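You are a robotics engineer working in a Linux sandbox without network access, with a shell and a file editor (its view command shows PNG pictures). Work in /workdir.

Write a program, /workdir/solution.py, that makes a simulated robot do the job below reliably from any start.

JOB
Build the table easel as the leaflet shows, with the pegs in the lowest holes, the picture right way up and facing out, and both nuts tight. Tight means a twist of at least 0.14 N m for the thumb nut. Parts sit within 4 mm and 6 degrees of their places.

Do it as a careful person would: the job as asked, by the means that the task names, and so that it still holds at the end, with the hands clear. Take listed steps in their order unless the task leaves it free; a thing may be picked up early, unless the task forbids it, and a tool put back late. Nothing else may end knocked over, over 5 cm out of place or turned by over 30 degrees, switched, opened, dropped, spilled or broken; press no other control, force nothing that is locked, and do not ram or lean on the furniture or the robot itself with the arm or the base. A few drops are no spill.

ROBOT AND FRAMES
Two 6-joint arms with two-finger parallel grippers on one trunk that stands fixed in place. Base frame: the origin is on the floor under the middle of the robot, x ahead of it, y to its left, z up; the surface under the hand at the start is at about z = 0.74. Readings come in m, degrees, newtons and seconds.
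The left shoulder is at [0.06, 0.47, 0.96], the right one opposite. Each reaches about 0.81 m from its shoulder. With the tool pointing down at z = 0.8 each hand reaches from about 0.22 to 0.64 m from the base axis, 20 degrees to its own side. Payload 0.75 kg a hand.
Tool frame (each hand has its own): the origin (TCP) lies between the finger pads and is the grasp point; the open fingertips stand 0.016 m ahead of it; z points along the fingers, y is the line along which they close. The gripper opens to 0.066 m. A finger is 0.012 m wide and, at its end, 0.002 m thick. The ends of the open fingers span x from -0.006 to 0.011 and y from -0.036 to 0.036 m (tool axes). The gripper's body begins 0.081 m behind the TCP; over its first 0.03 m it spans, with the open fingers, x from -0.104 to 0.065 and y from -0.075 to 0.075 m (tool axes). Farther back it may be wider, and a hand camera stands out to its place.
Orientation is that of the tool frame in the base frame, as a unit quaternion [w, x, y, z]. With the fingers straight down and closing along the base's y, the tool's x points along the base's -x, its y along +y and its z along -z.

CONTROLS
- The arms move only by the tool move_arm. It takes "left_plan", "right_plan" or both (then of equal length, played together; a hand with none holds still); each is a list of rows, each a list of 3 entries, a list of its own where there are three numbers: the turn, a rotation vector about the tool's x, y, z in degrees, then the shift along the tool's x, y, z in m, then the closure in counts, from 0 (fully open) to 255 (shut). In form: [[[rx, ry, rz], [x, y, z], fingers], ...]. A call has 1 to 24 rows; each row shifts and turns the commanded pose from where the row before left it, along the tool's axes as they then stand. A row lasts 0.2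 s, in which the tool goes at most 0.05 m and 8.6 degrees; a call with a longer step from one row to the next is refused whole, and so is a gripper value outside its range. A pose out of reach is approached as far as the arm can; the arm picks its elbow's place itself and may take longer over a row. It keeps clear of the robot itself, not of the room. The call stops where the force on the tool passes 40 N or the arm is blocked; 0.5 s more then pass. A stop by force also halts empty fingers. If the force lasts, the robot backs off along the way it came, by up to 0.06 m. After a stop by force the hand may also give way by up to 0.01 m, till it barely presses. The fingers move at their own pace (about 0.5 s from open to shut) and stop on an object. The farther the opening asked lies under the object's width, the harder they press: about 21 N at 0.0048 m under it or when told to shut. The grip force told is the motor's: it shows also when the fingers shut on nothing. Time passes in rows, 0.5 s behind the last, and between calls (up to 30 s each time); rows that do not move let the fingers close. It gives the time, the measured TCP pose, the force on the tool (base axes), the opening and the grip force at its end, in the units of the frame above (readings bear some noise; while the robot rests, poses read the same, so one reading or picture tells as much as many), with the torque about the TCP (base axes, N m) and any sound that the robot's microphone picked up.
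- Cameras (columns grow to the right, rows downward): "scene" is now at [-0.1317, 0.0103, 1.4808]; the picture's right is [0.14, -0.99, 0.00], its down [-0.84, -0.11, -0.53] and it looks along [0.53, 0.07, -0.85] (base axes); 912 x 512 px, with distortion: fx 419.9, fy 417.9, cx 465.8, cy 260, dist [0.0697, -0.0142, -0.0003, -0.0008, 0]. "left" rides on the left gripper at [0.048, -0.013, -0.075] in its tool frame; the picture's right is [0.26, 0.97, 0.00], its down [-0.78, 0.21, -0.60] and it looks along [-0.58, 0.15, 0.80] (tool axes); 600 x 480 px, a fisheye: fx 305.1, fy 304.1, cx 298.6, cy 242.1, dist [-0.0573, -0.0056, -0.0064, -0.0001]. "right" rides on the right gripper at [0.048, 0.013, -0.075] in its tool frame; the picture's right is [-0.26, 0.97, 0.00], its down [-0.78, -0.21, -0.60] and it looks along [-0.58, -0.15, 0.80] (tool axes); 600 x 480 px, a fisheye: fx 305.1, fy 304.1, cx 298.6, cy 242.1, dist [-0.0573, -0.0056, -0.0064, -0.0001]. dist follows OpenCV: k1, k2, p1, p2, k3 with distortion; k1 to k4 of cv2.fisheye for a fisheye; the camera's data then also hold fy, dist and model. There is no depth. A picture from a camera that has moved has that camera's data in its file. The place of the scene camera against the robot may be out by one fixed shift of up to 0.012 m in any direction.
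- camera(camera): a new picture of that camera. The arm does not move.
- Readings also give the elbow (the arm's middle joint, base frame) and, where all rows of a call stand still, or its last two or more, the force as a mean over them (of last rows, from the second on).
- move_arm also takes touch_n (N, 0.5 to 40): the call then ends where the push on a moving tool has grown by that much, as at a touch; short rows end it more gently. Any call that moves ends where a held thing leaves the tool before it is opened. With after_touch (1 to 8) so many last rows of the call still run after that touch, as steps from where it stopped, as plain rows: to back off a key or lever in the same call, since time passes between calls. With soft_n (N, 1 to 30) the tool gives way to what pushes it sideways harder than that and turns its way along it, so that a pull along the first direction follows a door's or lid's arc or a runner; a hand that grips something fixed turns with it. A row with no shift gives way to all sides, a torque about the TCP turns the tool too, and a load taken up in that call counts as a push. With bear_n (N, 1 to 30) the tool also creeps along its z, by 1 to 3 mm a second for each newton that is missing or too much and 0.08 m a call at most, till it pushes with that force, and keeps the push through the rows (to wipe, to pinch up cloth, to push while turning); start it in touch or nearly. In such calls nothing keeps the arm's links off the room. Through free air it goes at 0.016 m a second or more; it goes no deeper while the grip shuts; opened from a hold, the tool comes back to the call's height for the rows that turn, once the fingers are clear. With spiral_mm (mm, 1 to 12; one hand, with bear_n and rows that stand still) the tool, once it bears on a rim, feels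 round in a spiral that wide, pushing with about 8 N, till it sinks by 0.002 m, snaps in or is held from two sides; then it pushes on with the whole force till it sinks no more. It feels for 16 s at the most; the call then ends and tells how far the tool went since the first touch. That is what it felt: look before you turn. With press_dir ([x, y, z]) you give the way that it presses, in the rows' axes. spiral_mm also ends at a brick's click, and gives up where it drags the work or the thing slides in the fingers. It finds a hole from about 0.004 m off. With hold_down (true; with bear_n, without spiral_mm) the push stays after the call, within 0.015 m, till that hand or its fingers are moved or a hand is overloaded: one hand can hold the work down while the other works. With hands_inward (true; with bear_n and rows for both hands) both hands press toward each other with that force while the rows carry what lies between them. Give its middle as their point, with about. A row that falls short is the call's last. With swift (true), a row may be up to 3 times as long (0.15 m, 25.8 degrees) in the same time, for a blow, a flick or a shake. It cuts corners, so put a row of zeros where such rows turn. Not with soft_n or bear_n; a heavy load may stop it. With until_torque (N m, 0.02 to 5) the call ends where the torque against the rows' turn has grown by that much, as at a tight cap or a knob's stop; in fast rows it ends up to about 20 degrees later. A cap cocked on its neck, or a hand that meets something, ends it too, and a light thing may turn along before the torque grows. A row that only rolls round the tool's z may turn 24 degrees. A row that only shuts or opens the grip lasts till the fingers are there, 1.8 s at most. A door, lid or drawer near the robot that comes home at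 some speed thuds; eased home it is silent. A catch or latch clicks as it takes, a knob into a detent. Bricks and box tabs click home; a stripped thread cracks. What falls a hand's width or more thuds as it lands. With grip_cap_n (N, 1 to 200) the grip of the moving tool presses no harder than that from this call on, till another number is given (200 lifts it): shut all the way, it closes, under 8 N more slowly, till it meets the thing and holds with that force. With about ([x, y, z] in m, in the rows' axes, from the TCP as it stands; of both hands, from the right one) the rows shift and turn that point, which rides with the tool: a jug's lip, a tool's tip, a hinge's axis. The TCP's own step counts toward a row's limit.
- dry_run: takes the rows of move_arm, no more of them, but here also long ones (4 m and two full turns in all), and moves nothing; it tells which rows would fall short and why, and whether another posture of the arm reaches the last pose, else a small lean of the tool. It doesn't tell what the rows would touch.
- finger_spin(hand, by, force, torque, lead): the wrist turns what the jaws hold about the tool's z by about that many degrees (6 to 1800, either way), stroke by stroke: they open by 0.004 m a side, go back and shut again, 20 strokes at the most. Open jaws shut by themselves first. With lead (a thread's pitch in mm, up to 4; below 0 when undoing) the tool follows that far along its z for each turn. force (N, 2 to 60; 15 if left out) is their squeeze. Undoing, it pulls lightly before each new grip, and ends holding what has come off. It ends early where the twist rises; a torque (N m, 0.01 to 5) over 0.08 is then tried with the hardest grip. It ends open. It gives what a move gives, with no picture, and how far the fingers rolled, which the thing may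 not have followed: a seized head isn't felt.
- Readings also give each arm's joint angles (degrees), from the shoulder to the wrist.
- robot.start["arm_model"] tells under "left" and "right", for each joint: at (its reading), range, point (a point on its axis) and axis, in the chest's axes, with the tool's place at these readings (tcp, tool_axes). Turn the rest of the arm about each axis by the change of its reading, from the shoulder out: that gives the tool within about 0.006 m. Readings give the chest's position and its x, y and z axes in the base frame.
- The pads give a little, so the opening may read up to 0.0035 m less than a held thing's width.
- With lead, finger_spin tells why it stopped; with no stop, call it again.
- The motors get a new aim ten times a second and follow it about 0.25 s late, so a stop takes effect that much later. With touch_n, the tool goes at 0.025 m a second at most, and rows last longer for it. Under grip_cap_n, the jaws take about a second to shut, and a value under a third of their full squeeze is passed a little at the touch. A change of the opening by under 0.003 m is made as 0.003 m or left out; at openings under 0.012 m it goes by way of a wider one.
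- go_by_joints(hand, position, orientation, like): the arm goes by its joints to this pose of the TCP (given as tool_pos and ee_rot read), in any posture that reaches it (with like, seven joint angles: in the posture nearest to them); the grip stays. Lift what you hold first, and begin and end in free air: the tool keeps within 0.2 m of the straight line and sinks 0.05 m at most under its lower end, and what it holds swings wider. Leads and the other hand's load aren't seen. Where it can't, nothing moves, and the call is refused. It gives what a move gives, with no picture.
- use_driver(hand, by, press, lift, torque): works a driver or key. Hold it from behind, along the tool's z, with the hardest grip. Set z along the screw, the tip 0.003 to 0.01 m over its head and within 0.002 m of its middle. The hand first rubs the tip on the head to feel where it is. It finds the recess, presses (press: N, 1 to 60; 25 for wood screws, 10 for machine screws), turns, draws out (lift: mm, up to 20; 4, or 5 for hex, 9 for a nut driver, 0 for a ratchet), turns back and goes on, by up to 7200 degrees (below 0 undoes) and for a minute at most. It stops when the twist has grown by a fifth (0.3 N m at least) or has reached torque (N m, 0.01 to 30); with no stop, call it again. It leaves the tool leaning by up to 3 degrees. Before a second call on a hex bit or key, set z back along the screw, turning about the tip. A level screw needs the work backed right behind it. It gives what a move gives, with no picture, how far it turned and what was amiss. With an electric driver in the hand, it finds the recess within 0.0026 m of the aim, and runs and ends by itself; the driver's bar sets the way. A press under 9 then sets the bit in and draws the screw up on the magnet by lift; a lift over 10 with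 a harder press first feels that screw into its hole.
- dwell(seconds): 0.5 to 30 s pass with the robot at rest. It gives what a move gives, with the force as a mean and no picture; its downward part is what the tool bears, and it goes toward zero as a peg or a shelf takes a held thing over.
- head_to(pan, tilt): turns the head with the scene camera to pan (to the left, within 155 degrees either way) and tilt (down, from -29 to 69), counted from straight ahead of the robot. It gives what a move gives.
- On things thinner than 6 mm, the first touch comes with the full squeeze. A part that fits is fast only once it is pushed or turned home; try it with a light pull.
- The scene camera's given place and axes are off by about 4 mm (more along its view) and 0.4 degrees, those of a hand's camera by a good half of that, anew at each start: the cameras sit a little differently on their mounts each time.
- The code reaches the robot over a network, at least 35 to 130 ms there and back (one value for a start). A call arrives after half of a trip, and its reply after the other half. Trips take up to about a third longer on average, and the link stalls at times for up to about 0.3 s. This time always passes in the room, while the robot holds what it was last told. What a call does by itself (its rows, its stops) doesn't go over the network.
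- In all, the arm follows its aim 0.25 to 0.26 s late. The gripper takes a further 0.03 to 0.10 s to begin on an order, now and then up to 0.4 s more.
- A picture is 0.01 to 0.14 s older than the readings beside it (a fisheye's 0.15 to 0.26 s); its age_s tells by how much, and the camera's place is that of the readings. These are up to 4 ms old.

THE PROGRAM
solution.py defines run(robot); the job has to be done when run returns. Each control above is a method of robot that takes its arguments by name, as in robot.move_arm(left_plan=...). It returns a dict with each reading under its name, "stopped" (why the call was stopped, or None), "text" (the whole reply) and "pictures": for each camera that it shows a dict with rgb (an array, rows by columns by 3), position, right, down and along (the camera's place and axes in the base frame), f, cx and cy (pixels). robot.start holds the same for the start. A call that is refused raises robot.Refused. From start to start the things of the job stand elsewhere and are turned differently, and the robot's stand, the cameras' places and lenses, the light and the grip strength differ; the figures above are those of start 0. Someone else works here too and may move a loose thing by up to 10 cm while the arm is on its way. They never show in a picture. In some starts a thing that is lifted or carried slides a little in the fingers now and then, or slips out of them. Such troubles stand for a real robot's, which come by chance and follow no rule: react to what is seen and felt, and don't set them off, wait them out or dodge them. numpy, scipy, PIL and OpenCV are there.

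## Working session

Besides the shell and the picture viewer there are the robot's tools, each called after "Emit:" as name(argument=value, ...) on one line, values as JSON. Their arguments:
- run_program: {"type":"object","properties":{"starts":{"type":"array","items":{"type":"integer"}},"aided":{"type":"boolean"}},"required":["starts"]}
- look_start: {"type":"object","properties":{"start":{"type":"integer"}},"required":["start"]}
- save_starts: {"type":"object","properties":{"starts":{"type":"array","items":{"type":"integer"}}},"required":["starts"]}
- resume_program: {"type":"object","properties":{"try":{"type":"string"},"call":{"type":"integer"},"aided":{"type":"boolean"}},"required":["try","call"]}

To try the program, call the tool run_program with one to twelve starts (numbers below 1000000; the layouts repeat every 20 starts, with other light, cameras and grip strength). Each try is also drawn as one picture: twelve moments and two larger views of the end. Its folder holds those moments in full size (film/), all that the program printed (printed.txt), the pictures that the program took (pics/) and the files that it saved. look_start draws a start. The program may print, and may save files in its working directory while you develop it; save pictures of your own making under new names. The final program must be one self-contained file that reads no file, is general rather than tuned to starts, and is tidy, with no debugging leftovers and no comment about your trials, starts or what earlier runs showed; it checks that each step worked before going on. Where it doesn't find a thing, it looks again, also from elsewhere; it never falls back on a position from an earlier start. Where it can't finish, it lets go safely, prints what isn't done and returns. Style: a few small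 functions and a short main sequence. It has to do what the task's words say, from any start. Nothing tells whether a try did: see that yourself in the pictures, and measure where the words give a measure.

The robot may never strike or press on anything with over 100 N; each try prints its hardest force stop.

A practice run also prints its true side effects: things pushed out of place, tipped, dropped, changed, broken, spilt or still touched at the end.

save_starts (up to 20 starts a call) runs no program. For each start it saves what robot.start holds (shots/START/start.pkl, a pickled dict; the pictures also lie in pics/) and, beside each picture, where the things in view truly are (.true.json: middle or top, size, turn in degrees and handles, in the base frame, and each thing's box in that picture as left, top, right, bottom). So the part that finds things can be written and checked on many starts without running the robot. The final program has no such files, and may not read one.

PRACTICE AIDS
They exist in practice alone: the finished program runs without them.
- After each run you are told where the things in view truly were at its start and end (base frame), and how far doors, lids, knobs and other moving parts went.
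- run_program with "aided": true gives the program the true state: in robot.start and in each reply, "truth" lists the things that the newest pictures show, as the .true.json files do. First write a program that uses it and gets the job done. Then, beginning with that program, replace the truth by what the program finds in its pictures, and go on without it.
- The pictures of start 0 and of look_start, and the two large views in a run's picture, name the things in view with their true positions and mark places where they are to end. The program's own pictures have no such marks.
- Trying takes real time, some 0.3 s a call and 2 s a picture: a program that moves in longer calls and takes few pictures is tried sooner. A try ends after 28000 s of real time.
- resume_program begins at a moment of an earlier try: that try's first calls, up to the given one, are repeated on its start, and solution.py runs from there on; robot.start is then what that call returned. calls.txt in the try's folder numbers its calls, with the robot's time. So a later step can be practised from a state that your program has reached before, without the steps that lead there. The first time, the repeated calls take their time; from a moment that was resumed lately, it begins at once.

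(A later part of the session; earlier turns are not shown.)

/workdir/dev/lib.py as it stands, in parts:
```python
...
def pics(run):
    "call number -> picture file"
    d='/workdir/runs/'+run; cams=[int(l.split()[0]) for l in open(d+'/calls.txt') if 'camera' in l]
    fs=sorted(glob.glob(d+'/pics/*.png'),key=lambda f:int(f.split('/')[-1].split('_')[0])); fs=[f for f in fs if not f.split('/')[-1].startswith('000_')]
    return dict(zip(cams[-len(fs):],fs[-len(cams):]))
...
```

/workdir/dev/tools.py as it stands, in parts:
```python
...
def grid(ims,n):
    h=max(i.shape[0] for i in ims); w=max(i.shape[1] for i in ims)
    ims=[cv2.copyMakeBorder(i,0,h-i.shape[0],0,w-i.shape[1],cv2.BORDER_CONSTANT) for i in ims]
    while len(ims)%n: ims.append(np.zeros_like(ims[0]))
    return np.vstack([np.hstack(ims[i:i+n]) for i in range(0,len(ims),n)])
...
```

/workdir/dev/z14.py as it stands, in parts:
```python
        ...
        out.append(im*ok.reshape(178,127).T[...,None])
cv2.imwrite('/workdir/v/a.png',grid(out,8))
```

Emit:
run_program(starts=[61,62,63,65,67,71,75,77,80,88,93,94], aided=false)

```text
start 61: the program ran to its end; ended at 2623 s after 1718 calls; force stops 0; side effects: none; picture: runs/033_start61/film.png
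truly, at the start (base frame, m): easel upright middle [0.378, 0.115, 0.769], turned -90.0 degrees; ledge peg middle [0.428, 0.293, 0.777], turned -90.0 degrees; easel upright middle [0.378, 0.165, 0.769], turned -90.0 degrees; ledge peg middle [0.428, 0.237, 0.777], turned -90.0 degrees; canvas ledge middle [0.293, -0.315, 0.761], turned -90.0 degrees; flower canvas middle [0.514, -0.315, 0.812], turned -90.0 degrees; canvas clamp bar middle [0.377, -0.315, 0.762], turned -90.0 degrees; easel head rail middle [0.449, -0.315, 0.764], turned -90.0 degrees; blue dipper pot middle [0.494, 0.347, 0.772], turned -179.0 degrees; thumb nut middle [0.269, 0.249, 0.756], turned 131.0 degrees; thumb nut middle [0.345, 0.314, 0.756], turned -112.0 degrees; easel base middle [0.419, -0.05, 0.776], turned -90.0 degrees; easel work board middle [0.389, -0.05, 0.764], turned -90.0 degrees; blue tray middle [0.649, -0.235, 0.752], turned -90.0 degrees
truly, at the end (base frame, m): easel upright middle [0.455, -0.111, 0.898], turned -91.0 degrees; ledge peg middle [0.44, 0.009, 0.83], turned -86.0 degrees; easel upright middle [0.456, 0.009, 0.898], turned 89.0 degrees; ledge peg middle [0.44, -0.111, 0.83], turned -86.0 degrees; canvas ledge middle [0.438, -0.051, 0.85], turned -90.0 degrees; flower canvas middle [0.439, -0.051, 0.918], turned -91.0 degrees; canvas clamp bar middle [0.459, -0.051, 0.983], turned -91.0 degrees; easel head rail middle [0.473, -0.052, 1.016], turned -90.0 degrees; blue dipper pot middle [0.345, -0.051, 0.779], turned -156.0 degrees; thumb nut middle [0.474, -0.111, 1.03], turned -8.0 degrees; thumb nut middle [0.475, 0.008, 1.03], turned 169.0 degrees; painted red t-shirt middle [0.377, -0.666, 0.772], its own corners (two of the hem, then the upper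 outer ends) [[0.298, -0.67, 0.741], [0.37, -0.662, 0.741], [0.426, -0.764, 0.741], [0.322, -0.589, 0.741]], the middle of its top edge [0.461, -0.688, 0.745], 21% lying open
Trouble with the ledge: no free way for the left arm.
Trouble with a thumb nut: the left arm fell short: stopped in row 10 (left hand): the held thing left the tool; the commanded pose is now the measured one.

start 62: the program ran to its end; ended at 2758 s after 1693 calls; force stops 0; side effects: none; picture: runs/033_start62/film.png
truly, at the start (base frame, m): easel upright middle [0.328, 0.115, 0.769], turned -90.0 degrees; ledge peg middle [0.378, 0.293, 0.777], turned -90.0 degrees; easel upright middle [0.328, 0.165, 0.769], turned -90.0 degrees; ledge peg middle [0.378, 0.237, 0.777], turned -90.0 degrees; canvas ledge middle [0.243, -0.315, 0.761], turned -90.0 degrees; flower canvas middle [0.464, -0.315, 0.812], turned -90.0 degrees; canvas clamp bar middle [0.327, -0.315, 0.762], turned -90.0 degrees; easel head rail middle [0.399, -0.315, 0.764], turned -90.0 degrees; blue dipper pot middle [0.467, 0.301, 0.772], turned 24.0 degrees; thumb nut middle [0.311, 0.225, 0.756], turned 128.0 degrees; thumb nut middle [0.326, 0.302, 0.756], turned 162.0 degrees; easel base middle [0.369, -0.05, 0.776], turned -90.0 degrees; easel work board middle [0.339, -0.05, 0.764], turned -90.0 degrees; easel leaflet middle [0.63, 0.222, 0.873], turned -94.0 degrees; blue tray middle [0.599, -0.235, 0.752], turned -90.0 degrees
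truly, at the end (base frame, m): easel upright middle [0.406, -0.112, 0.897], turned -90.0 degrees; easel upright middle [0.406, 0.008, 0.897], turned 90.0 degrees; canvas ledge middle [0.388, -0.052, 0.85], turned -90.0 degrees; flower canvas middle [0.389, -0.051, 0.918], turned -90.0 degrees; canvas clamp bar middle [0.41, -0.052, 0.982], turned -90.0 degrees; easel head rail middle [0.425, -0.052, 1.016], turned -90.0 degrees; blue dipper pot middle [0.294, -0.052, 0.779], turned -97.0 degrees; thumb nut middle [0.426, -0.112, 1.029], turned -119.0 degrees; thumb nut middle [0.427, 0.007, 1.029], turned 69.0 degrees; painted red t-shirt middle [0.327, -0.666, 0.772], its own corners (two of the hem, then the upper outer ends) [[0.248, -0.67, 0.741], [0.32, -0.662, 0.741], [0.376, -0.764, 0.741], [0.272, -0.589, 0.741]], the middle of its top edge [0.411, -0.688, 0.745], 21% lying open
Trouble with the head rail: it is not where it was.

start 63: the program ran to its end; ended at 2487 s after 1569 calls; force stops 0; side effects: none; picture: runs/033_start63/film.png
truly, at the start (base frame, m): easel upright middle [0.428, 0.115, 0.769], turned -90.0 degrees; ledge peg middle [0.478, 0.293, 0.777], turned -90.0 degrees; easel upright middle [0.428, 0.165, 0.769], turned -90.0 degrees; ledge peg middle [0.478, 0.237, 0.777], turned -90.0 degrees; canvas ledge middle [0.312, -0.313, 0.761], turned 94.0 degrees; flower canvas middle [0.564, -0.315, 0.812], turned -90.0 degrees; canvas clamp bar middle [0.427, -0.315, 0.762], turned -90.0 degrees; easel head rail middle [0.499, -0.315, 0.764], turned -90.0 degrees; blue dipper pot middle [0.435, 0.367, 0.768], turned -60.0 degrees; thumb nut middle [0.311, 0.259, 0.756], turned 78.0 degrees; thumb nut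 middle [0.358, 0.36, 0.751], turned 43.0 degrees; easel base middle [0.469, -0.05, 0.776], turned -90.0 degrees; easel work board middle [0.439, -0.05, 0.764], turned -90.0 degrees
truly, at the end (base frame, m): easel upright middle [0.476, -0.079, 0.897], turned -89.0 degrees; easel upright middle [0.475, 0.04, 0.897], turned 90.0 degrees; ledge peg middle [0.46, -0.079, 0.83], turned -84.0 degrees; canvas ledge middle [0.458, -0.02, 0.85], turned -89.0 degrees; flower canvas middle [0.461, -0.02, 0.918], turned -89.0 degrees; canvas clamp bar middle [0.48, -0.019, 0.983], turned -89.0 degrees; easel head rail middle [0.494, -0.019, 1.016], turned -89.0 degrees; blue dipper pot middle [0.365, -0.021, 0.779], turned -73.0 degrees; thumb nut middle [0.496, -0.079, 1.029], turned -169.0 degrees; thumb nut middle [0.495, 0.04, 1.029], turned 168.0 degrees; painted red t-shirt middle [0.427, -0.666, 0.772], its own corners (two of the hem, then the upper outer ends) [[0.348, -0.67, 0.741], [0.42, -0.662, 0.741], [0.476, -0.764, 0.741], [0.372, -0.589, 0.741]], the middle of its top edge [0.511, -0.688, 0.745], 21% lying open

start 65: the program ran to its end; ended at 2829 s after 1751 calls; force stops 0; side effects: none; picture: runs/033_start65/film.png
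truly, at the start (base frame, m): easel upright middle [0.478, 0.115, 0.769], turned -90.0 degrees; ledge peg middle [0.528, 0.293, 0.777], turned -90.0 degrees; easel upright middle [0.478, 0.165, 0.769], turned -90.0 degrees; ledge peg middle [0.528, 0.237, 0.777], turned -90.0 degrees; canvas ledge middle [0.393, -0.315, 0.761], turned -90.0 degrees; flower canvas middle [0.614, -0.315, 0.812], turned -90.0 degrees; canvas clamp bar middle [0.477, -0.315, 0.762], turned -90.0 degrees; easel head rail middle [0.549, -0.315, 0.764], turned -90.0 degrees; blue dipper pot middle [0.563, 0.367, 0.768], turned 116.0 degrees; thumb nut middle [0.361, 0.212, 0.756], turned 100.0 degrees; thumb nut middle [0.472, 0.294, 0.756], turned -156.0 degrees; easel base middle [0.519, -0.05, 0.776], turned -90.0 degrees; easel work board middle [0.489, -0.05, 0.764], turned -90.0 degrees
truly, at the end (base frame, m): easel upright middle [0.531, -0.083, 0.897], turned -89.0 degrees; ledge peg middle [0.512, 0.036, 0.83], turned -77.0 degrees; easel upright middle [0.528, 0.036, 0.897], turned 91.0 degrees; canvas ledge middle [0.511, -0.024, 0.85], turned -88.0 degrees; flower canvas middle [0.513, -0.022, 0.918], turned -89.0 degrees; canvas clamp bar middle [0.534, -0.023, 0.983], turned -89.0 degrees; easel head rail middle [0.548, -0.022, 1.016], turned -88.0 degrees; blue dipper pot middle [0.418, -0.027, 0.779], turned 157.0 degrees; thumb nut middle [0.551, -0.082, 1.029], turned 59.0 degrees; thumb nut middle [0.548, 0.037, 1.029], turned 122.0 degrees; painted red t-shirt middle [0.477, -0.666, 0.772], its own corners (two of the hem, then the upper outer ends) [[0.398, -0.67, 0.741], [0.47, -0.662, 0.741], [0.526, -0.764, 0.741], [0.422, -0.589, 0.741]], the middle of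 its top edge [0.561, -0.688, 0.745], 21% lying open
Trouble with the pot: it is not where it was.

start 67: the program ran to its end; ended at 2545 s after 1714 calls; force stops 0; side effects: none; picture: runs/033_start67/film.png
truly, at the start (base frame, m): easel upright middle [0.478, 0.115, 0.769], turned -90.0 degrees; ledge peg middle [0.528, 0.293, 0.777], turned -90.0 degrees; easel upright middle [0.478, 0.165, 0.769], turned -90.0 degrees; ledge peg middle [0.528, 0.237, 0.777], turned -90.0 degrees; canvas ledge middle [0.393, -0.315, 0.761], turned -90.0 degrees; flower canvas middle [0.614, -0.315, 0.812], turned -90.0 degrees; canvas clamp bar middle [0.477, -0.315, 0.762], turned -90.0 degrees; easel head rail middle [0.557, -0.256, 0.762], turned 76.0 degrees; blue dipper pot middle [0.595, 0.224, 0.772], turned 82.0 degrees; thumb nut middle [0.359, 0.269, 0.756], turned -147.0 degrees; thumb nut middle [0.395, 0.32, 0.756], turned 148.0 degrees; easel base middle [0.519, -0.05, 0.776], turned -90.0 degrees; easel work board middle [0.489, -0.05, 0.764], turned -90.0 degrees
truly, at the end (base frame, m): easel upright middle [0.525, -0.08, 0.897], turned -90.0 degrees; ledge peg middle [0.509, 0.039, 0.83], turned -92.0 degrees; easel upright middle [0.525, 0.039, 0.897], turned 90.0 degrees; canvas ledge middle [0.507, -0.021, 0.85], turned -90.0 degrees; flower canvas middle [0.509, -0.021, 0.918], turned -90.0 degrees; canvas clamp bar middle [0.529, -0.021, 0.983], turned -90.0 degrees; easel head rail middle [0.543, -0.021, 1.016], turned 90.0 degrees; blue dipper pot middle [0.414, -0.021, 0.779], turned 39.0 degrees; thumb nut middle [0.545, -0.08, 1.029], turned -178.0 degrees; thumb nut middle [0.545, 0.039, 1.029], turned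 -32.0 degrees; painted red t-shirt middle [0.477, -0.666, 0.772], its own corners (two of the hem, then the upper outer ends) [[0.398, -0.67, 0.741], [0.47, -0.662, 0.741], [0.526, -0.764, 0.741], [0.422, -0.589, 0.741]], the middle of its top edge [0.561, -0.688, 0.745], 21% lying open
Trouble with a thumb nut: it is not where it was.

start 71: the program ran to its end; ended at 3105 s after 2155 calls; force stops 0; side effects: none; picture: runs/033_start71/film.png
truly, at the start (base frame, m): easel upright middle [0.478, 0.115, 0.769], turned -90.0 degrees; ledge peg middle [0.528, 0.293, 0.777], turned -90.0 degrees; easel upright middle [0.478, 0.165, 0.769], turned -90.0 degrees; ledge peg middle [0.528, 0.237, 0.777], turned -90.0 degrees; canvas ledge middle [0.385, -0.331, 0.761], turned -104.0 degrees; flower canvas middle [0.614, -0.315, 0.812], turned -90.0 degrees; canvas clamp bar middle [0.477, -0.315, 0.762], turned -90.0 degrees; easel head rail middle [0.549, -0.315, 0.764], turned -90.0 degrees; blue dipper pot middle [0.596, 0.296, 0.772], turned 81.0 degrees; thumb nut middle [0.373, 0.219, 0.756], turned -52.0 degrees; thumb nut middle [0.481, 0.258, 0.756], turned -157.0 degrees; easel base middle [0.519, -0.05, 0.776], turned -90.0 degrees; easel work board middle [0.489, -0.05, 0.764], turned -90.0 degrees
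truly, at the end (base frame, m): easel upright middle [0.539, -0.096, 0.897], turned -89.0 degrees; easel upright middle [0.538, 0.024, 0.897], turned 90.0 degrees; canvas ledge middle [0.521, -0.036, 0.85], turned -90.0 degrees; flower canvas middle [0.523, -0.036, 0.918], turned -90.0 degrees; canvas clamp bar middle [0.543, -0.036, 0.983], turned -90.0 degrees; easel head rail middle [0.557, -0.036, 1.016], turned 91.0 degrees; blue dipper pot middle [0.428, -0.038, 0.779], turned 174.0 degrees; thumb nut middle [0.559, -0.095, 1.029], turned -124.0 degrees; thumb nut middle [0.558, 0.024, 1.029], turned 26.0 degrees; painted red t-shirt middle [0.477, -0.666, 0.772], its own corners (two of the hem, then the upper outer ends) [[0.398, -0.67, 0.741], [0.47, -0.662, 0.741], [0.526, -0.764, 0.741], [0.422, -0.589, 0.741]], the middle of its top edge [0.561, -0.688, 0.745], 21% lying open
Trouble with the pot: it pushes the easel along.
Trouble with a peg: it has turned in the fingers.

start 75: the program ran to its end; ended at 2473 s after 1637 calls; force stops 0; side effects: none; picture: runs/033_start75/film.png
truly, at the start (base frame, m): easel upright middle [0.428, 0.115, 0.769], turned -90.0 degrees; ledge peg middle [0.478, 0.293, 0.777], turned -90.0 degrees; easel upright middle [0.428, 0.165, 0.769], turned -90.0 degrees; ledge peg middle [0.478, 0.237, 0.777], turned -90.0 degrees; canvas ledge middle [0.323, -0.368, 0.761], turned 84.0 degrees; flower canvas middle [0.564, -0.315, 0.812], turned -90.0 degrees; canvas clamp bar middle [0.427, -0.315, 0.762], turned -90.0 degrees; easel head rail middle [0.499, -0.315, 0.764], turned -90.0 degrees; blue dipper pot middle [0.503, 0.364, 0.769], turned -30.0 degrees; thumb nut middle [0.436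, 0.232, 0.756], turned 89.0 degrees; thumb nut middle [0.373, 0.364, 0.753], turned 175.0 degrees; easel base middle [0.469, -0.05, 0.776], turned -90.0 degrees; easel work board middle [0.439, -0.05, 0.764], turned -90.0 degrees
truly, at the end (base frame, m): easel upright middle [0.48, -0.082, 0.897], turned -90.0 degrees; ledge peg middle [0.464, 0.037, 0.83], turned -65.0 degrees; easel upright middle [0.48, 0.037, 0.897], turned 90.0 degrees; ledge peg middle [0.463, -0.082, 0.83], turned -86.0 degrees; canvas ledge middle [0.462, -0.023, 0.85], turned -90.0 degrees; flower canvas middle [0.465, -0.022, 0.918], turned -90.0 degrees; canvas clamp bar middle [0.485, -0.023, 0.983], turned -90.0 degrees; easel head rail middle [0.498, -0.022, 1.016], turned -89.0 degrees; blue dipper pot middle [0.369, -0.023, 0.779], turned -91.0 degrees; thumb nut middle [0.5, -0.083, 1.029], turned 19.0 degrees; thumb nut middle [0.501, 0.037, 1.029], turned -99.0 degrees; painted red t-shirt middle [0.427, -0.666, 0.772], its own corners (two of the hem, then the upper outer ends) [[0.348, -0.67, 0.741], [0.42, -0.662, 0.741], [0.476, -0.764, 0.741], [0.372, -0.589, 0.741]], the middle of its top edge [0.511, -0.688, 0.745], 21% lying open

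start 77: the program ran to its end; ended at 2507 s after 1635 calls; force stops 0; side effects: none; picture: runs/033_start77/film.png
truly, at the start (base frame, m): easel upright middle [0.378, 0.115, 0.769], turned -90.0 degrees; ledge peg middle [0.428, 0.293, 0.777], turned -90.0 degrees; easel upright middle [0.378, 0.165, 0.769], turned -90.0 degrees; ledge peg middle [0.428, 0.237, 0.777], turned -90.0 degrees; canvas ledge middle [0.293, -0.315, 0.761], turned -90.0 degrees; flower canvas middle [0.514, -0.315, 0.812], turned -90.0 degrees; canvas clamp bar middle [0.377, -0.315, 0.762], turned -90.0 degrees; easel head rail middle [0.449, -0.315, 0.764], turned -90.0 degrees; blue dipper pot middle [0.473, 0.362, 0.769], turned 143.0 degrees; thumb nut middle [0.246, 0.254, 0.756], turned -114.0 degrees; thumb nut middle [0.327, 0.359, 0.749], turned -73.0 degrees; easel base middle [0.419, -0.05, 0.776], turned -90.0 degrees; easel work board middle [0.389, -0.05, 0.764], turned -90.0 degrees; blue tray middle [0.649, -0.235, 0.752], turned -90.0 degrees
truly, at the end (base frame, m): easel upright middle [0.454, -0.11, 0.897], turned -90.0 degrees; ledge peg middle [0.439, 0.009, 0.83], turned -66.0 degrees; easel upright middle [0.455, 0.009, 0.897], turned 89.0 degrees; ledge peg middle [0.438, -0.11, 0.83], turned -86.0 degrees; canvas ledge middle [0.436, -0.05, 0.85], turned -90.0 degrees; flower canvas middle [0.437, -0.05, 0.918], turned -90.0 degrees; canvas clamp bar middle [0.458, -0.05, 0.983], turned -90.0 degrees; easel head rail middle [0.472, -0.051, 1.016], turned -90.0 degrees; blue dipper pot middle [0.342, -0.049, 0.779], turned 114.0 degrees; thumb nut middle [0.473, -0.11, 1.03], turned -40.0 degrees; thumb nut middle [0.474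, 0.009, 1.029], turned 3.0 degrees; painted red t-shirt middle [0.377, -0.666, 0.772], its own corners (two of the hem, then the upper outer ends) [[0.298, -0.67, 0.741], [0.37, -0.662, 0.741], [0.426, -0.764, 0.741], [0.322, -0.589, 0.741]], the middle of its top edge [0.461, -0.688, 0.745], 21% lying open

start 80: the program ran to its end; ended at 3361 s after 2487 calls; force stops 0; side effects: none; picture: runs/033_start80/film.png
truly, at the start (base frame, m): easel upright middle [0.328, 0.215, 0.769], turned -90.0 degrees; ledge peg middle [0.378, 0.393, 0.777], turned -90.0 degrees; easel upright middle [0.328, 0.265, 0.769], turned -90.0 degrees; ledge peg middle [0.378, 0.337, 0.777], turned -90.0 degrees; canvas ledge middle [0.243, -0.215, 0.761], turned -90.0 degrees; flower canvas middle [0.464, -0.215, 0.812], turned -90.0 degrees; canvas clamp bar middle [0.327, -0.215, 0.762], turned -90.0 degrees; easel head rail middle [0.369, -0.235, 0.76], turned 92.0 degrees; blue dipper pot middle [0.445, 0.326, 0.772], turned 108.0 degrees; thumb nut middle [0.315, 0.319, 0.756], turned 177.0 degrees; thumb nut middle [0.325, 0.414, 0.756], turned 87.0 degrees; easel base middle [0.369, 0.05, 0.776], turned -90.0 degrees; easel work board middle [0.339, 0.05, 0.764], turned -90.0 degrees; blue tray middle [0.599, -0.135, 0.752], turned -90.0 degrees; easel leaflet middle [0.629, 0.321, 0.873], turned -95.0 degrees
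truly, at the end (base frame, m): easel upright middle [0.404, -0.01, 0.897], turned 89.0 degrees; easel upright middle [0.406, 0.109, 0.897], turned 89.0 degrees; canvas ledge middle [0.387, 0.05, 0.85], turned -91.0 degrees; flower canvas middle [0.39, 0.05, 0.918], turned -91.0 degrees; canvas clamp bar middle [0.41, 0.049, 0.983], turned -91.0 degrees; easel head rail middle [0.424, 0.05, 1.016], turned -91.0 degrees; blue dipper pot middle [0.293, 0.051, 0.779], turned 37.0 degrees; thumb nut middle [0.427, 0.108, 1.029], turned -93.0 degrees; thumb nut middle [0.424, -0.011, 1.029], turned 55.0 degrees; painted red t-shirt middle [0.327, -0.566, 0.772], its own corners (two of the hem, then the upper outer ends) [[0.248, -0.57, 0.741], [0.32, -0.562, 0.741], [0.376, -0.664, 0.741], [0.272, -0.489, 0.741]], the middle of its top edge [0.411, -0.588, 0.745], 21% lying open; fabric paint middle [0.324, -0.86, 0.831], turned -90.0 degrees; easel leaflet middle [0.629, 0.321, 0.873], turned -95.0 degrees; folded painted t-shirt middle [0.345, -0.855, 0.771], turned -89.0 degrees
Trouble with a thumb nut: it does not go in.
Trouble with a thumb nut: it does not go in.
Trouble with a thumb nut: it does not go in.
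Trouble with a thumb nut: it does not go in.

start 88: the program ran to its end; ended at 2053 s after 930 calls; force stops 0; side effects: none; picture: runs/033_start88/film.png
truly, at the start (base frame, m): easel upright middle [0.328, 0.165, 0.769], turned -90.0 degrees; ledge peg middle [0.378, 0.343, 0.777], turned -90.0 degrees; easel upright middle [0.328, 0.215, 0.769], turned -90.0 degrees; ledge peg middle [0.378, 0.287, 0.777], turned -90.0 degrees; canvas ledge middle [0.243, -0.265, 0.761], turned -90.0 degrees; flower canvas middle [0.464, -0.265, 0.812], turned -90.0 degrees; canvas clamp bar middle [0.327, -0.265, 0.762], turned -90.0 degrees; easel head rail middle [0.399, -0.265, 0.764], turned -90.0 degrees; blue dipper pot middle [0.471, 0.411, 0.769], turned -144.0 degrees; thumb nut middle [0.323, 0.276, 0.756], turned -116.0 degrees; thumb nut middle [0.273, 0.384, 0.756], turned -69.0 degrees; easel base middle [0.369, 0.0, 0.776], turned -90.0 degrees; easel leaflet middle [0.651, 0.213, 0.873], turned -96.0 degrees; easel work board middle [0.339, 0.0, 0.764], turned -90.0 degrees
truly, at the end (base frame, m): easel upright middle [0.403, -0.061, 0.898], turned 90.0 degrees; easel upright middle [0.402, 0.059, 0.898], turned 90.0 degrees; canvas ledge middle [0.385, -0.001, 0.85], turned -90.0 degrees; flower canvas middle [0.386, -0.279, 0.778], turned -84.0 degrees; canvas clamp bar middle [0.327, -0.265, 0.762], turned -90.0 degrees; easel head rail middle [0.399, -0.265, 0.764], turned -89.0 degrees; blue dipper pot middle [0.292, -0.002, 0.779], turned 143.0 degrees; thumb nut middle [0.323, 0.276, 0.756], turned -116.0 degrees; thumb nut middle [0.273, 0.384, 0.756], turned -69.0 degrees; painted red t-shirt middle [0.327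, -0.616, 0.772], its own corners (two of the hem, then the upper outer ends) [[0.248, -0.62, 0.741], [0.32, -0.612, 0.741], [0.376, -0.714, 0.741], [0.272, -0.539, 0.741]], the middle of its top edge [0.411, -0.638, 0.745], 21% lying open
Trouble with an upright: a thing beside it has been moved.
Trouble with the canvas: the right arm fell short: stopped in row 6 (right hand): the held thing left the tool; the commanded pose is now the measured one.
Trouble with the canvas: it is not to be found.
Trouble with the canvas: it is not to be found.
Trouble with the canvas: it is not to be found.
Trouble with the canvas: it is not to be found.
Trouble with the canvas: it is not to be found.
Trouble with the canvas: it is not to be found.
Trouble with the canvas: it is not to be found.
Trouble with the canvas: it is not to be found.
Trouble with the canvas: it is not to be found.
Trouble with the canvas: it is not to be found.
Trouble with the canvas: it is not to be found.
Not done: the canvas could not be put in.
Not done: the canvas is not in its place.
Not done: the clamp bar is not in its place.
Not done: the head rail is not in its place.
Not done: a thumb nut is not in its place.
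Not done: a thumb nut is not in its place.
Not done: the picture does not show the right way up.

start 93: the program ran to its end; ended at 2869 s after 1965 calls; force stops 0; side effects: none; picture: runs/033_start93/film.png
truly, at the start (base frame, m): easel upright middle [0.478, 0.115, 0.769], turned -90.0 degrees; ledge peg middle [0.528, 0.293, 0.777], turned -90.0 degrees; easel upright middle [0.478, 0.165, 0.769], turned -90.0 degrees; ledge peg middle [0.528, 0.237, 0.777], turned -90.0 degrees; canvas ledge middle [0.393, -0.315, 0.761], turned -90.0 degrees; flower canvas middle [0.614, -0.315, 0.812], turned -90.0 degrees; canvas clamp bar middle [0.477, -0.315, 0.762], turned -90.0 degrees; easel head rail middle [0.539, -0.293, 0.764], turned -88.0 degrees; blue dipper pot middle [0.603, 0.327, 0.772], turned -50.0 degrees; thumb nut middle [0.42, 0.218, 0.756], turned 83.0 degrees; thumb nut middle [0.385, 0.362, 0.749], turned 35.0 degrees; easel base middle [0.519, -0.05, 0.776], turned -90.0 degrees; easel work board middle [0.489, -0.05, 0.764], turned -90.0 degrees; easel leaflet middle [0.783, 0.22, 0.873], turned -86.0 degrees
truly, at the end (base frame, m): easel upright middle [0.529, -0.082, 0.897], turned -90.0 degrees; ledge peg middle [0.513, 0.037, 0.83], turned -85.0 degrees; easel upright middle [0.53, 0.038, 0.897], turned 90.0 degrees; ledge peg middle [0.512, -0.082, 0.83], turned -87.0 degrees; canvas ledge middle [0.511, -0.022, 0.85], turned -90.0 degrees; flower canvas middle [0.513, -0.02, 0.918], turned -90.0 degrees; canvas clamp bar middle [0.534, -0.022, 0.983], turned -90.0 degrees; easel head rail middle [0.548, -0.023, 1.016], turned -90.0 degrees; blue dipper pot middle [0.418, -0.022, 0.779], turned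 -139.0 degrees; thumb nut middle [0.549, -0.082, 1.029], turned -161.0 degrees; thumb nut middle [0.55, 0.037, 1.029], turned 133.0 degrees; painted red t-shirt middle [0.477, -0.666, 0.772], its own corners (two of the hem, then the upper outer ends) [[0.398, -0.67, 0.741], [0.47, -0.662, 0.741], [0.526, -0.764, 0.741], [0.422, -0.589, 0.741]], the middle of its top edge [0.561, -0.688, 0.745], 21% lying open
Trouble with the head rail: it binds.

start 94: the program ran to its end; ended at 2332 s after 1459 calls; force stops 0; side effects: none; picture: runs/033_start94/film.png
truly, at the start (base frame, m): easel upright middle [0.378, 0.215, 0.769], turned -90.0 degrees; ledge peg middle [0.428, 0.393, 0.777], turned -90.0 degrees; easel upright middle [0.378, 0.265, 0.769], turned -90.0 degrees; ledge peg middle [0.428, 0.337, 0.777], turned -90.0 degrees; canvas ledge middle [0.281, -0.247, 0.761], turned 94.0 degrees; flower canvas middle [0.514, -0.215, 0.812], turned -90.0 degrees; canvas clamp bar middle [0.377, -0.215, 0.762], turned -90.0 degrees; easel head rail middle [0.449, -0.215, 0.764], turned -90.0 degrees; blue dipper pot middle [0.304, 0.432, 0.772], turned -80.0 degrees; thumb nut middle [0.295, 0.337, 0.756], turned -82.0 degrees; thumb nut middle [0.244, 0.411, 0.756], turned 117.0 degrees; easel base middle [0.419, 0.05, 0.776], turned -90.0 degrees; easel work board middle [0.389, 0.05, 0.764], turned -90.0 degrees; blue tray middle [0.649, -0.135, 0.752], turned -90.0 degrees; easel leaflet middle [0.717, 0.256, 0.873], turned -104.0 degrees
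truly, at the end (base frame, m): easel upright middle [0.456, -0.01, 0.898], turned 91.0 degrees; easel upright middle [0.454, 0.11, 0.897], turned 91.0 degrees; ledge peg middle [0.44, -0.01, 0.83], turned -85.0 degrees; canvas ledge middle [0.437, 0.05, 0.85], turned -89.0 degrees; flower canvas middle [0.439, 0.051, 0.918], turned -90.0 degrees; canvas clamp bar middle [0.459, 0.05, 0.983], turned -89.0 degrees; easel head rail middle [0.473, 0.05, 1.016], turned -89.0 degrees; blue dipper pot middle [0.345, 0.048, 0.779], turned -37.0 degrees; thumb nut middle [0.473, 0.11, 1.03], turned 3.0 degrees; thumb nut middle [0.474, -0.009, 1.03], turned 101.0 degrees; painted red t-shirt middle [0.377, -0.566, 0.772], its own corners (two of the hem, then the upper outer ends) [[0.298, -0.57, 0.741], [0.37, -0.562, 0.741], [0.426, -0.664, 0.741], [0.322, -0.489, 0.741]], the middle of its top edge [0.461, -0.588, 0.745], 21% lying open; fabric paint middle [0.374, -0.86, 0.831], turned -90.0 degrees; folded painted t-shirt middle [0.395, -0.855, 0.771], turned -89.0 degrees
```

```bash
cd /workdir; cp solution.py solution_033.py; cp -r src src_033; ls runs/033_start88 runs/033_start88/film; grep -n "left the tool" runs/033_start88/calls.txt; sed -n 520,560p runs/033_start88/calls.txt | cut -c1-140; ls runs/033_start88/pics | wc -l
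```

```text
runs/033_start88:
calls.txt
film
film.png
pics
printed.txt
solution.py

runs/033_start88/film:
00_0s.png
01_51s.png
02_120s.png
03_281s.png
04_434s.png
05_672s.png
06_917s.png
07_1102s.png
08_1332s.png
09_1615s.png
10_1824s.png
11_2053s.png
520 886.7 s move_arm
521 891.9 s move_arm
522 892.7 s move_arm
523 893.5 s move_arm
524 893.5 s camera
525 896.1 s move_arm
526 896.9 s move_arm
527 896.9 s camera
528 899.2 s move_arm
529 900.0 s move_arm
530 900.8 s move_arm
531 901.7 s move_arm
532 902.6 s move_arm
533 905.2 s move_arm
534 906.0 s move_arm
535 906.1 s camera
536 909.6 s move_arm
537 910.4 s go_by_joints
538 911.2 s go_by_joints
539 916.2 s move_arm
540 917.0 s move_arm
541 917.1 s camera
542 918.8 s move_arm
543 923.5 s move_arm
544 924.5 s move_arm
545 925.2 s move_arm
546 925.3 s camera
547 930.5 s move_arm
548 931.4 s move_arm
549 932.2 s move_arm
550 932.4 s camera
551 941.2 s move_arm
552 942.0 s move_arm
553 942.8 s move_arm
554 942.8 s camera
555 956.3 s move_arm
556 957.3 s move_arm
557 958.1 s move_arm
558 958.8 s move_arm
559 958.9 s camera
560 970.3 s move_arm
440
```

View /workdir/runs/033_start88/film.png

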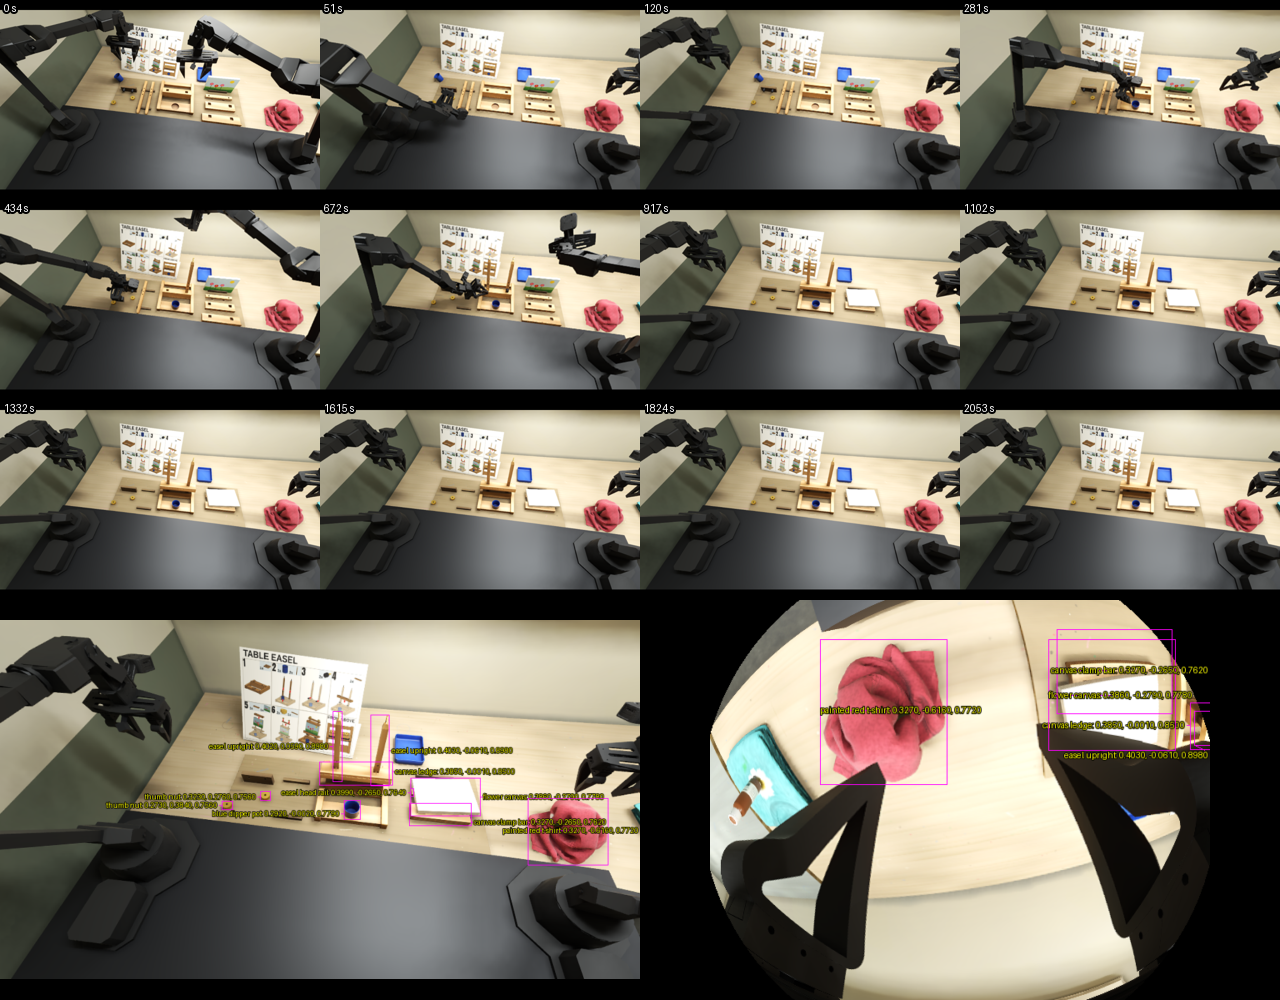

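```bash
cd /workdir/dev; grep -n go_by ../runs/033_start80/calls.txt | tr '\n' ';'; cat tools.py | head -30; cat > sh.py <<'E'
"sh.py RUN scale crop calls: raw pictures at or after these calls"
import sys,glob,cv2,numpy as np
from tools import grid
d='/workdir/runs/'+sys.argv[1]; s=float(sys.argv[2]); cams=[int(l.split()[0]) for l in open(d+'/calls.txt') if 'camera' in l]
fs=sorted(glob.glob(d+'/pics/*.png'),key=lambda f:int(f.split('/')[-1].split('_')[0])); fs=[f for f in fs if not f.split('/')[-1].startswith('000_')]
P=dict(zip(cams[-len(fs):],fs[-len(cams):])); ims=[]
for k in map(int,sys.argv[4:]):
    k=min(c for c in P if c>=k)
    for j in (k,k+1):
        if j in P and 'scene' not in P[j]:
            im=cv2.imread(P[j])[::-1,::-1]
            if sys.argv[3]=='c': im=im[130:370,160:460]
            im=cv2.resize(im,None,fx=s,fy=s,interpolation=cv2.INTER_CUBIC).copy(); cv2.putText(im,'%d %s'%(j,P[j].split('_')[-1][0]),(4,20),0,.7,(0,255,0),2); ims.append(im)
cv2.imwrite('/workdir/v/a.png',grid(ims,max(1,int(1850/ims[0].shape[1]))))
E
```

```text
2:2 1.5 s go_by_joints;5:5 6.8 s go_by_joints;898:898 1337.8 s go_by_joints;899:899 1338.6 s go_by_joints;1156:1156 1590.0 s go_by_joints;1157:1157 1590.8 s go_by_joints;1442:1442 1905.0 s go_by_joints;1443:1443 1905.7 s go_by_joints;1679:1679 2115.5 s go_by_joints;1680:1680 2116.3 s go_by_joints;2480:2480 3342.1 s go_by_joints;2481:2481 3342.9 s go_by_joints;import numpy as np, cv2, json, glob, pickle, sys
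sys.path.insert(0,'/workdir/dev')
def loadpic(f):
    d=json.load(open(f.replace('.png','.json'))); d['rgb']=cv2.imread(f)[:,:,::-1].copy(); return d
def proj(p,X):
    X=np.asarray(X,float); d=np.array(p['dist'])
    if p['model']=='fisheye':
        r=np.hypot(X[...,0],X[...,1])+1e-12; t=np.arctan2(r,X[...,2])
        s=t*(1+d[0]*t**2+d[1]*t**4+d[2]*t**6+d[3]*t**8)/r
        u,v=X[...,0]*s,X[...,1]*s
    else:
        x,y=X[...,0]/X[...,2],X[...,1]/X[...,2]; r2=x*x+y*y; k=1+d[0]*r2+d[1]*r2**2+d[4]*r2**3
        u=x*k+2*d[2]*x*y+d[3]*(r2+2*x*x); v=y*k+d[2]*(r2+2*y*y)+2*d[3]*x*y
    return np.stack([p['f']*u+p['cx'],p['fy']*v+p['cy']],-1)
def view(p,target,half,size=700,up=(0,0,1)):
    "pinhole view toward a world point"
    C=np.array([p['right'],p['down'],p['along']]).T
    z=np.array(target)-p['position']; D=np.linalg.norm(z); z/=D
    x=np.cross(z,up); x/=np.linalg.norm(x); y=np.cross(z,x)
    a=np.linspace(-half/D,half/D,size); U,V=np.meshgrid(a,a)
    W=U[...,None]*x+V[...,None]*y+z
    m=proj(p,W@C).astype(np.float32)
    return cv2.remap(p['rgb'][:,:,::-1],m[...,0],m[...,1],cv2.INTER_CUBIC)
def grid(ims,n):
    h=max(i.shape[0] for i in ims); w=max(i.shape[1] for i in ims)
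    ims=[cv2.copyMakeBorder(i,0,h-i.shape[0],0,w-i.shape[1],cv2.BORDER_CONSTANT) for i in ims]
    while len(ims)%n: ims.append(np.zeros_like(ims[0]))
    return np.vstack([np.hstack(ims[i:i+n]) for i in range(0,len(ims),n)])
def ortho(p,z,x0,x1,y0,y1,s=3,C=None,org=(0,0)):
    "top view, x up, y left; mm"
```

```bash
cd /workdir; ls; cmp solution.py solution_033.py && echo same; wc -l solution.py src/*; ls runs | tail -30
```

```text
dev
layouts.txt
pics
runs
shots
solution.py
solution_033.py
src
src_033
src_ctx10
src_ctx11
src_ctx7
src_ctx9
start0
v
same
  1816 solution.py
   105 src/a_geo.py
    96 src/b_shapes.py
   250 src/c_see.py
   256 src/d_move.py
   110 src/e_world.py
   149 src/f_find.py
   145 src/g_plan.py
   165 src/h_hand.py
   220 src/i_fit.py
   192 src/j_nut.py
   157 src/k_main.py
  3661 total
031_start28
031_start31
031_start33
031_start34
031_start35
031_start37
032_start24
032_start26
032_start29
032_start30
032_start32
032_start36
032_start38
032_start39
032_start40
032_start48
032_start53
032_start54
033_start61
033_start62
033_start63
033_start65
033_start67
033_start71
033_start75
033_start77
033_start80
033_start88
033_start93
033_start94
```

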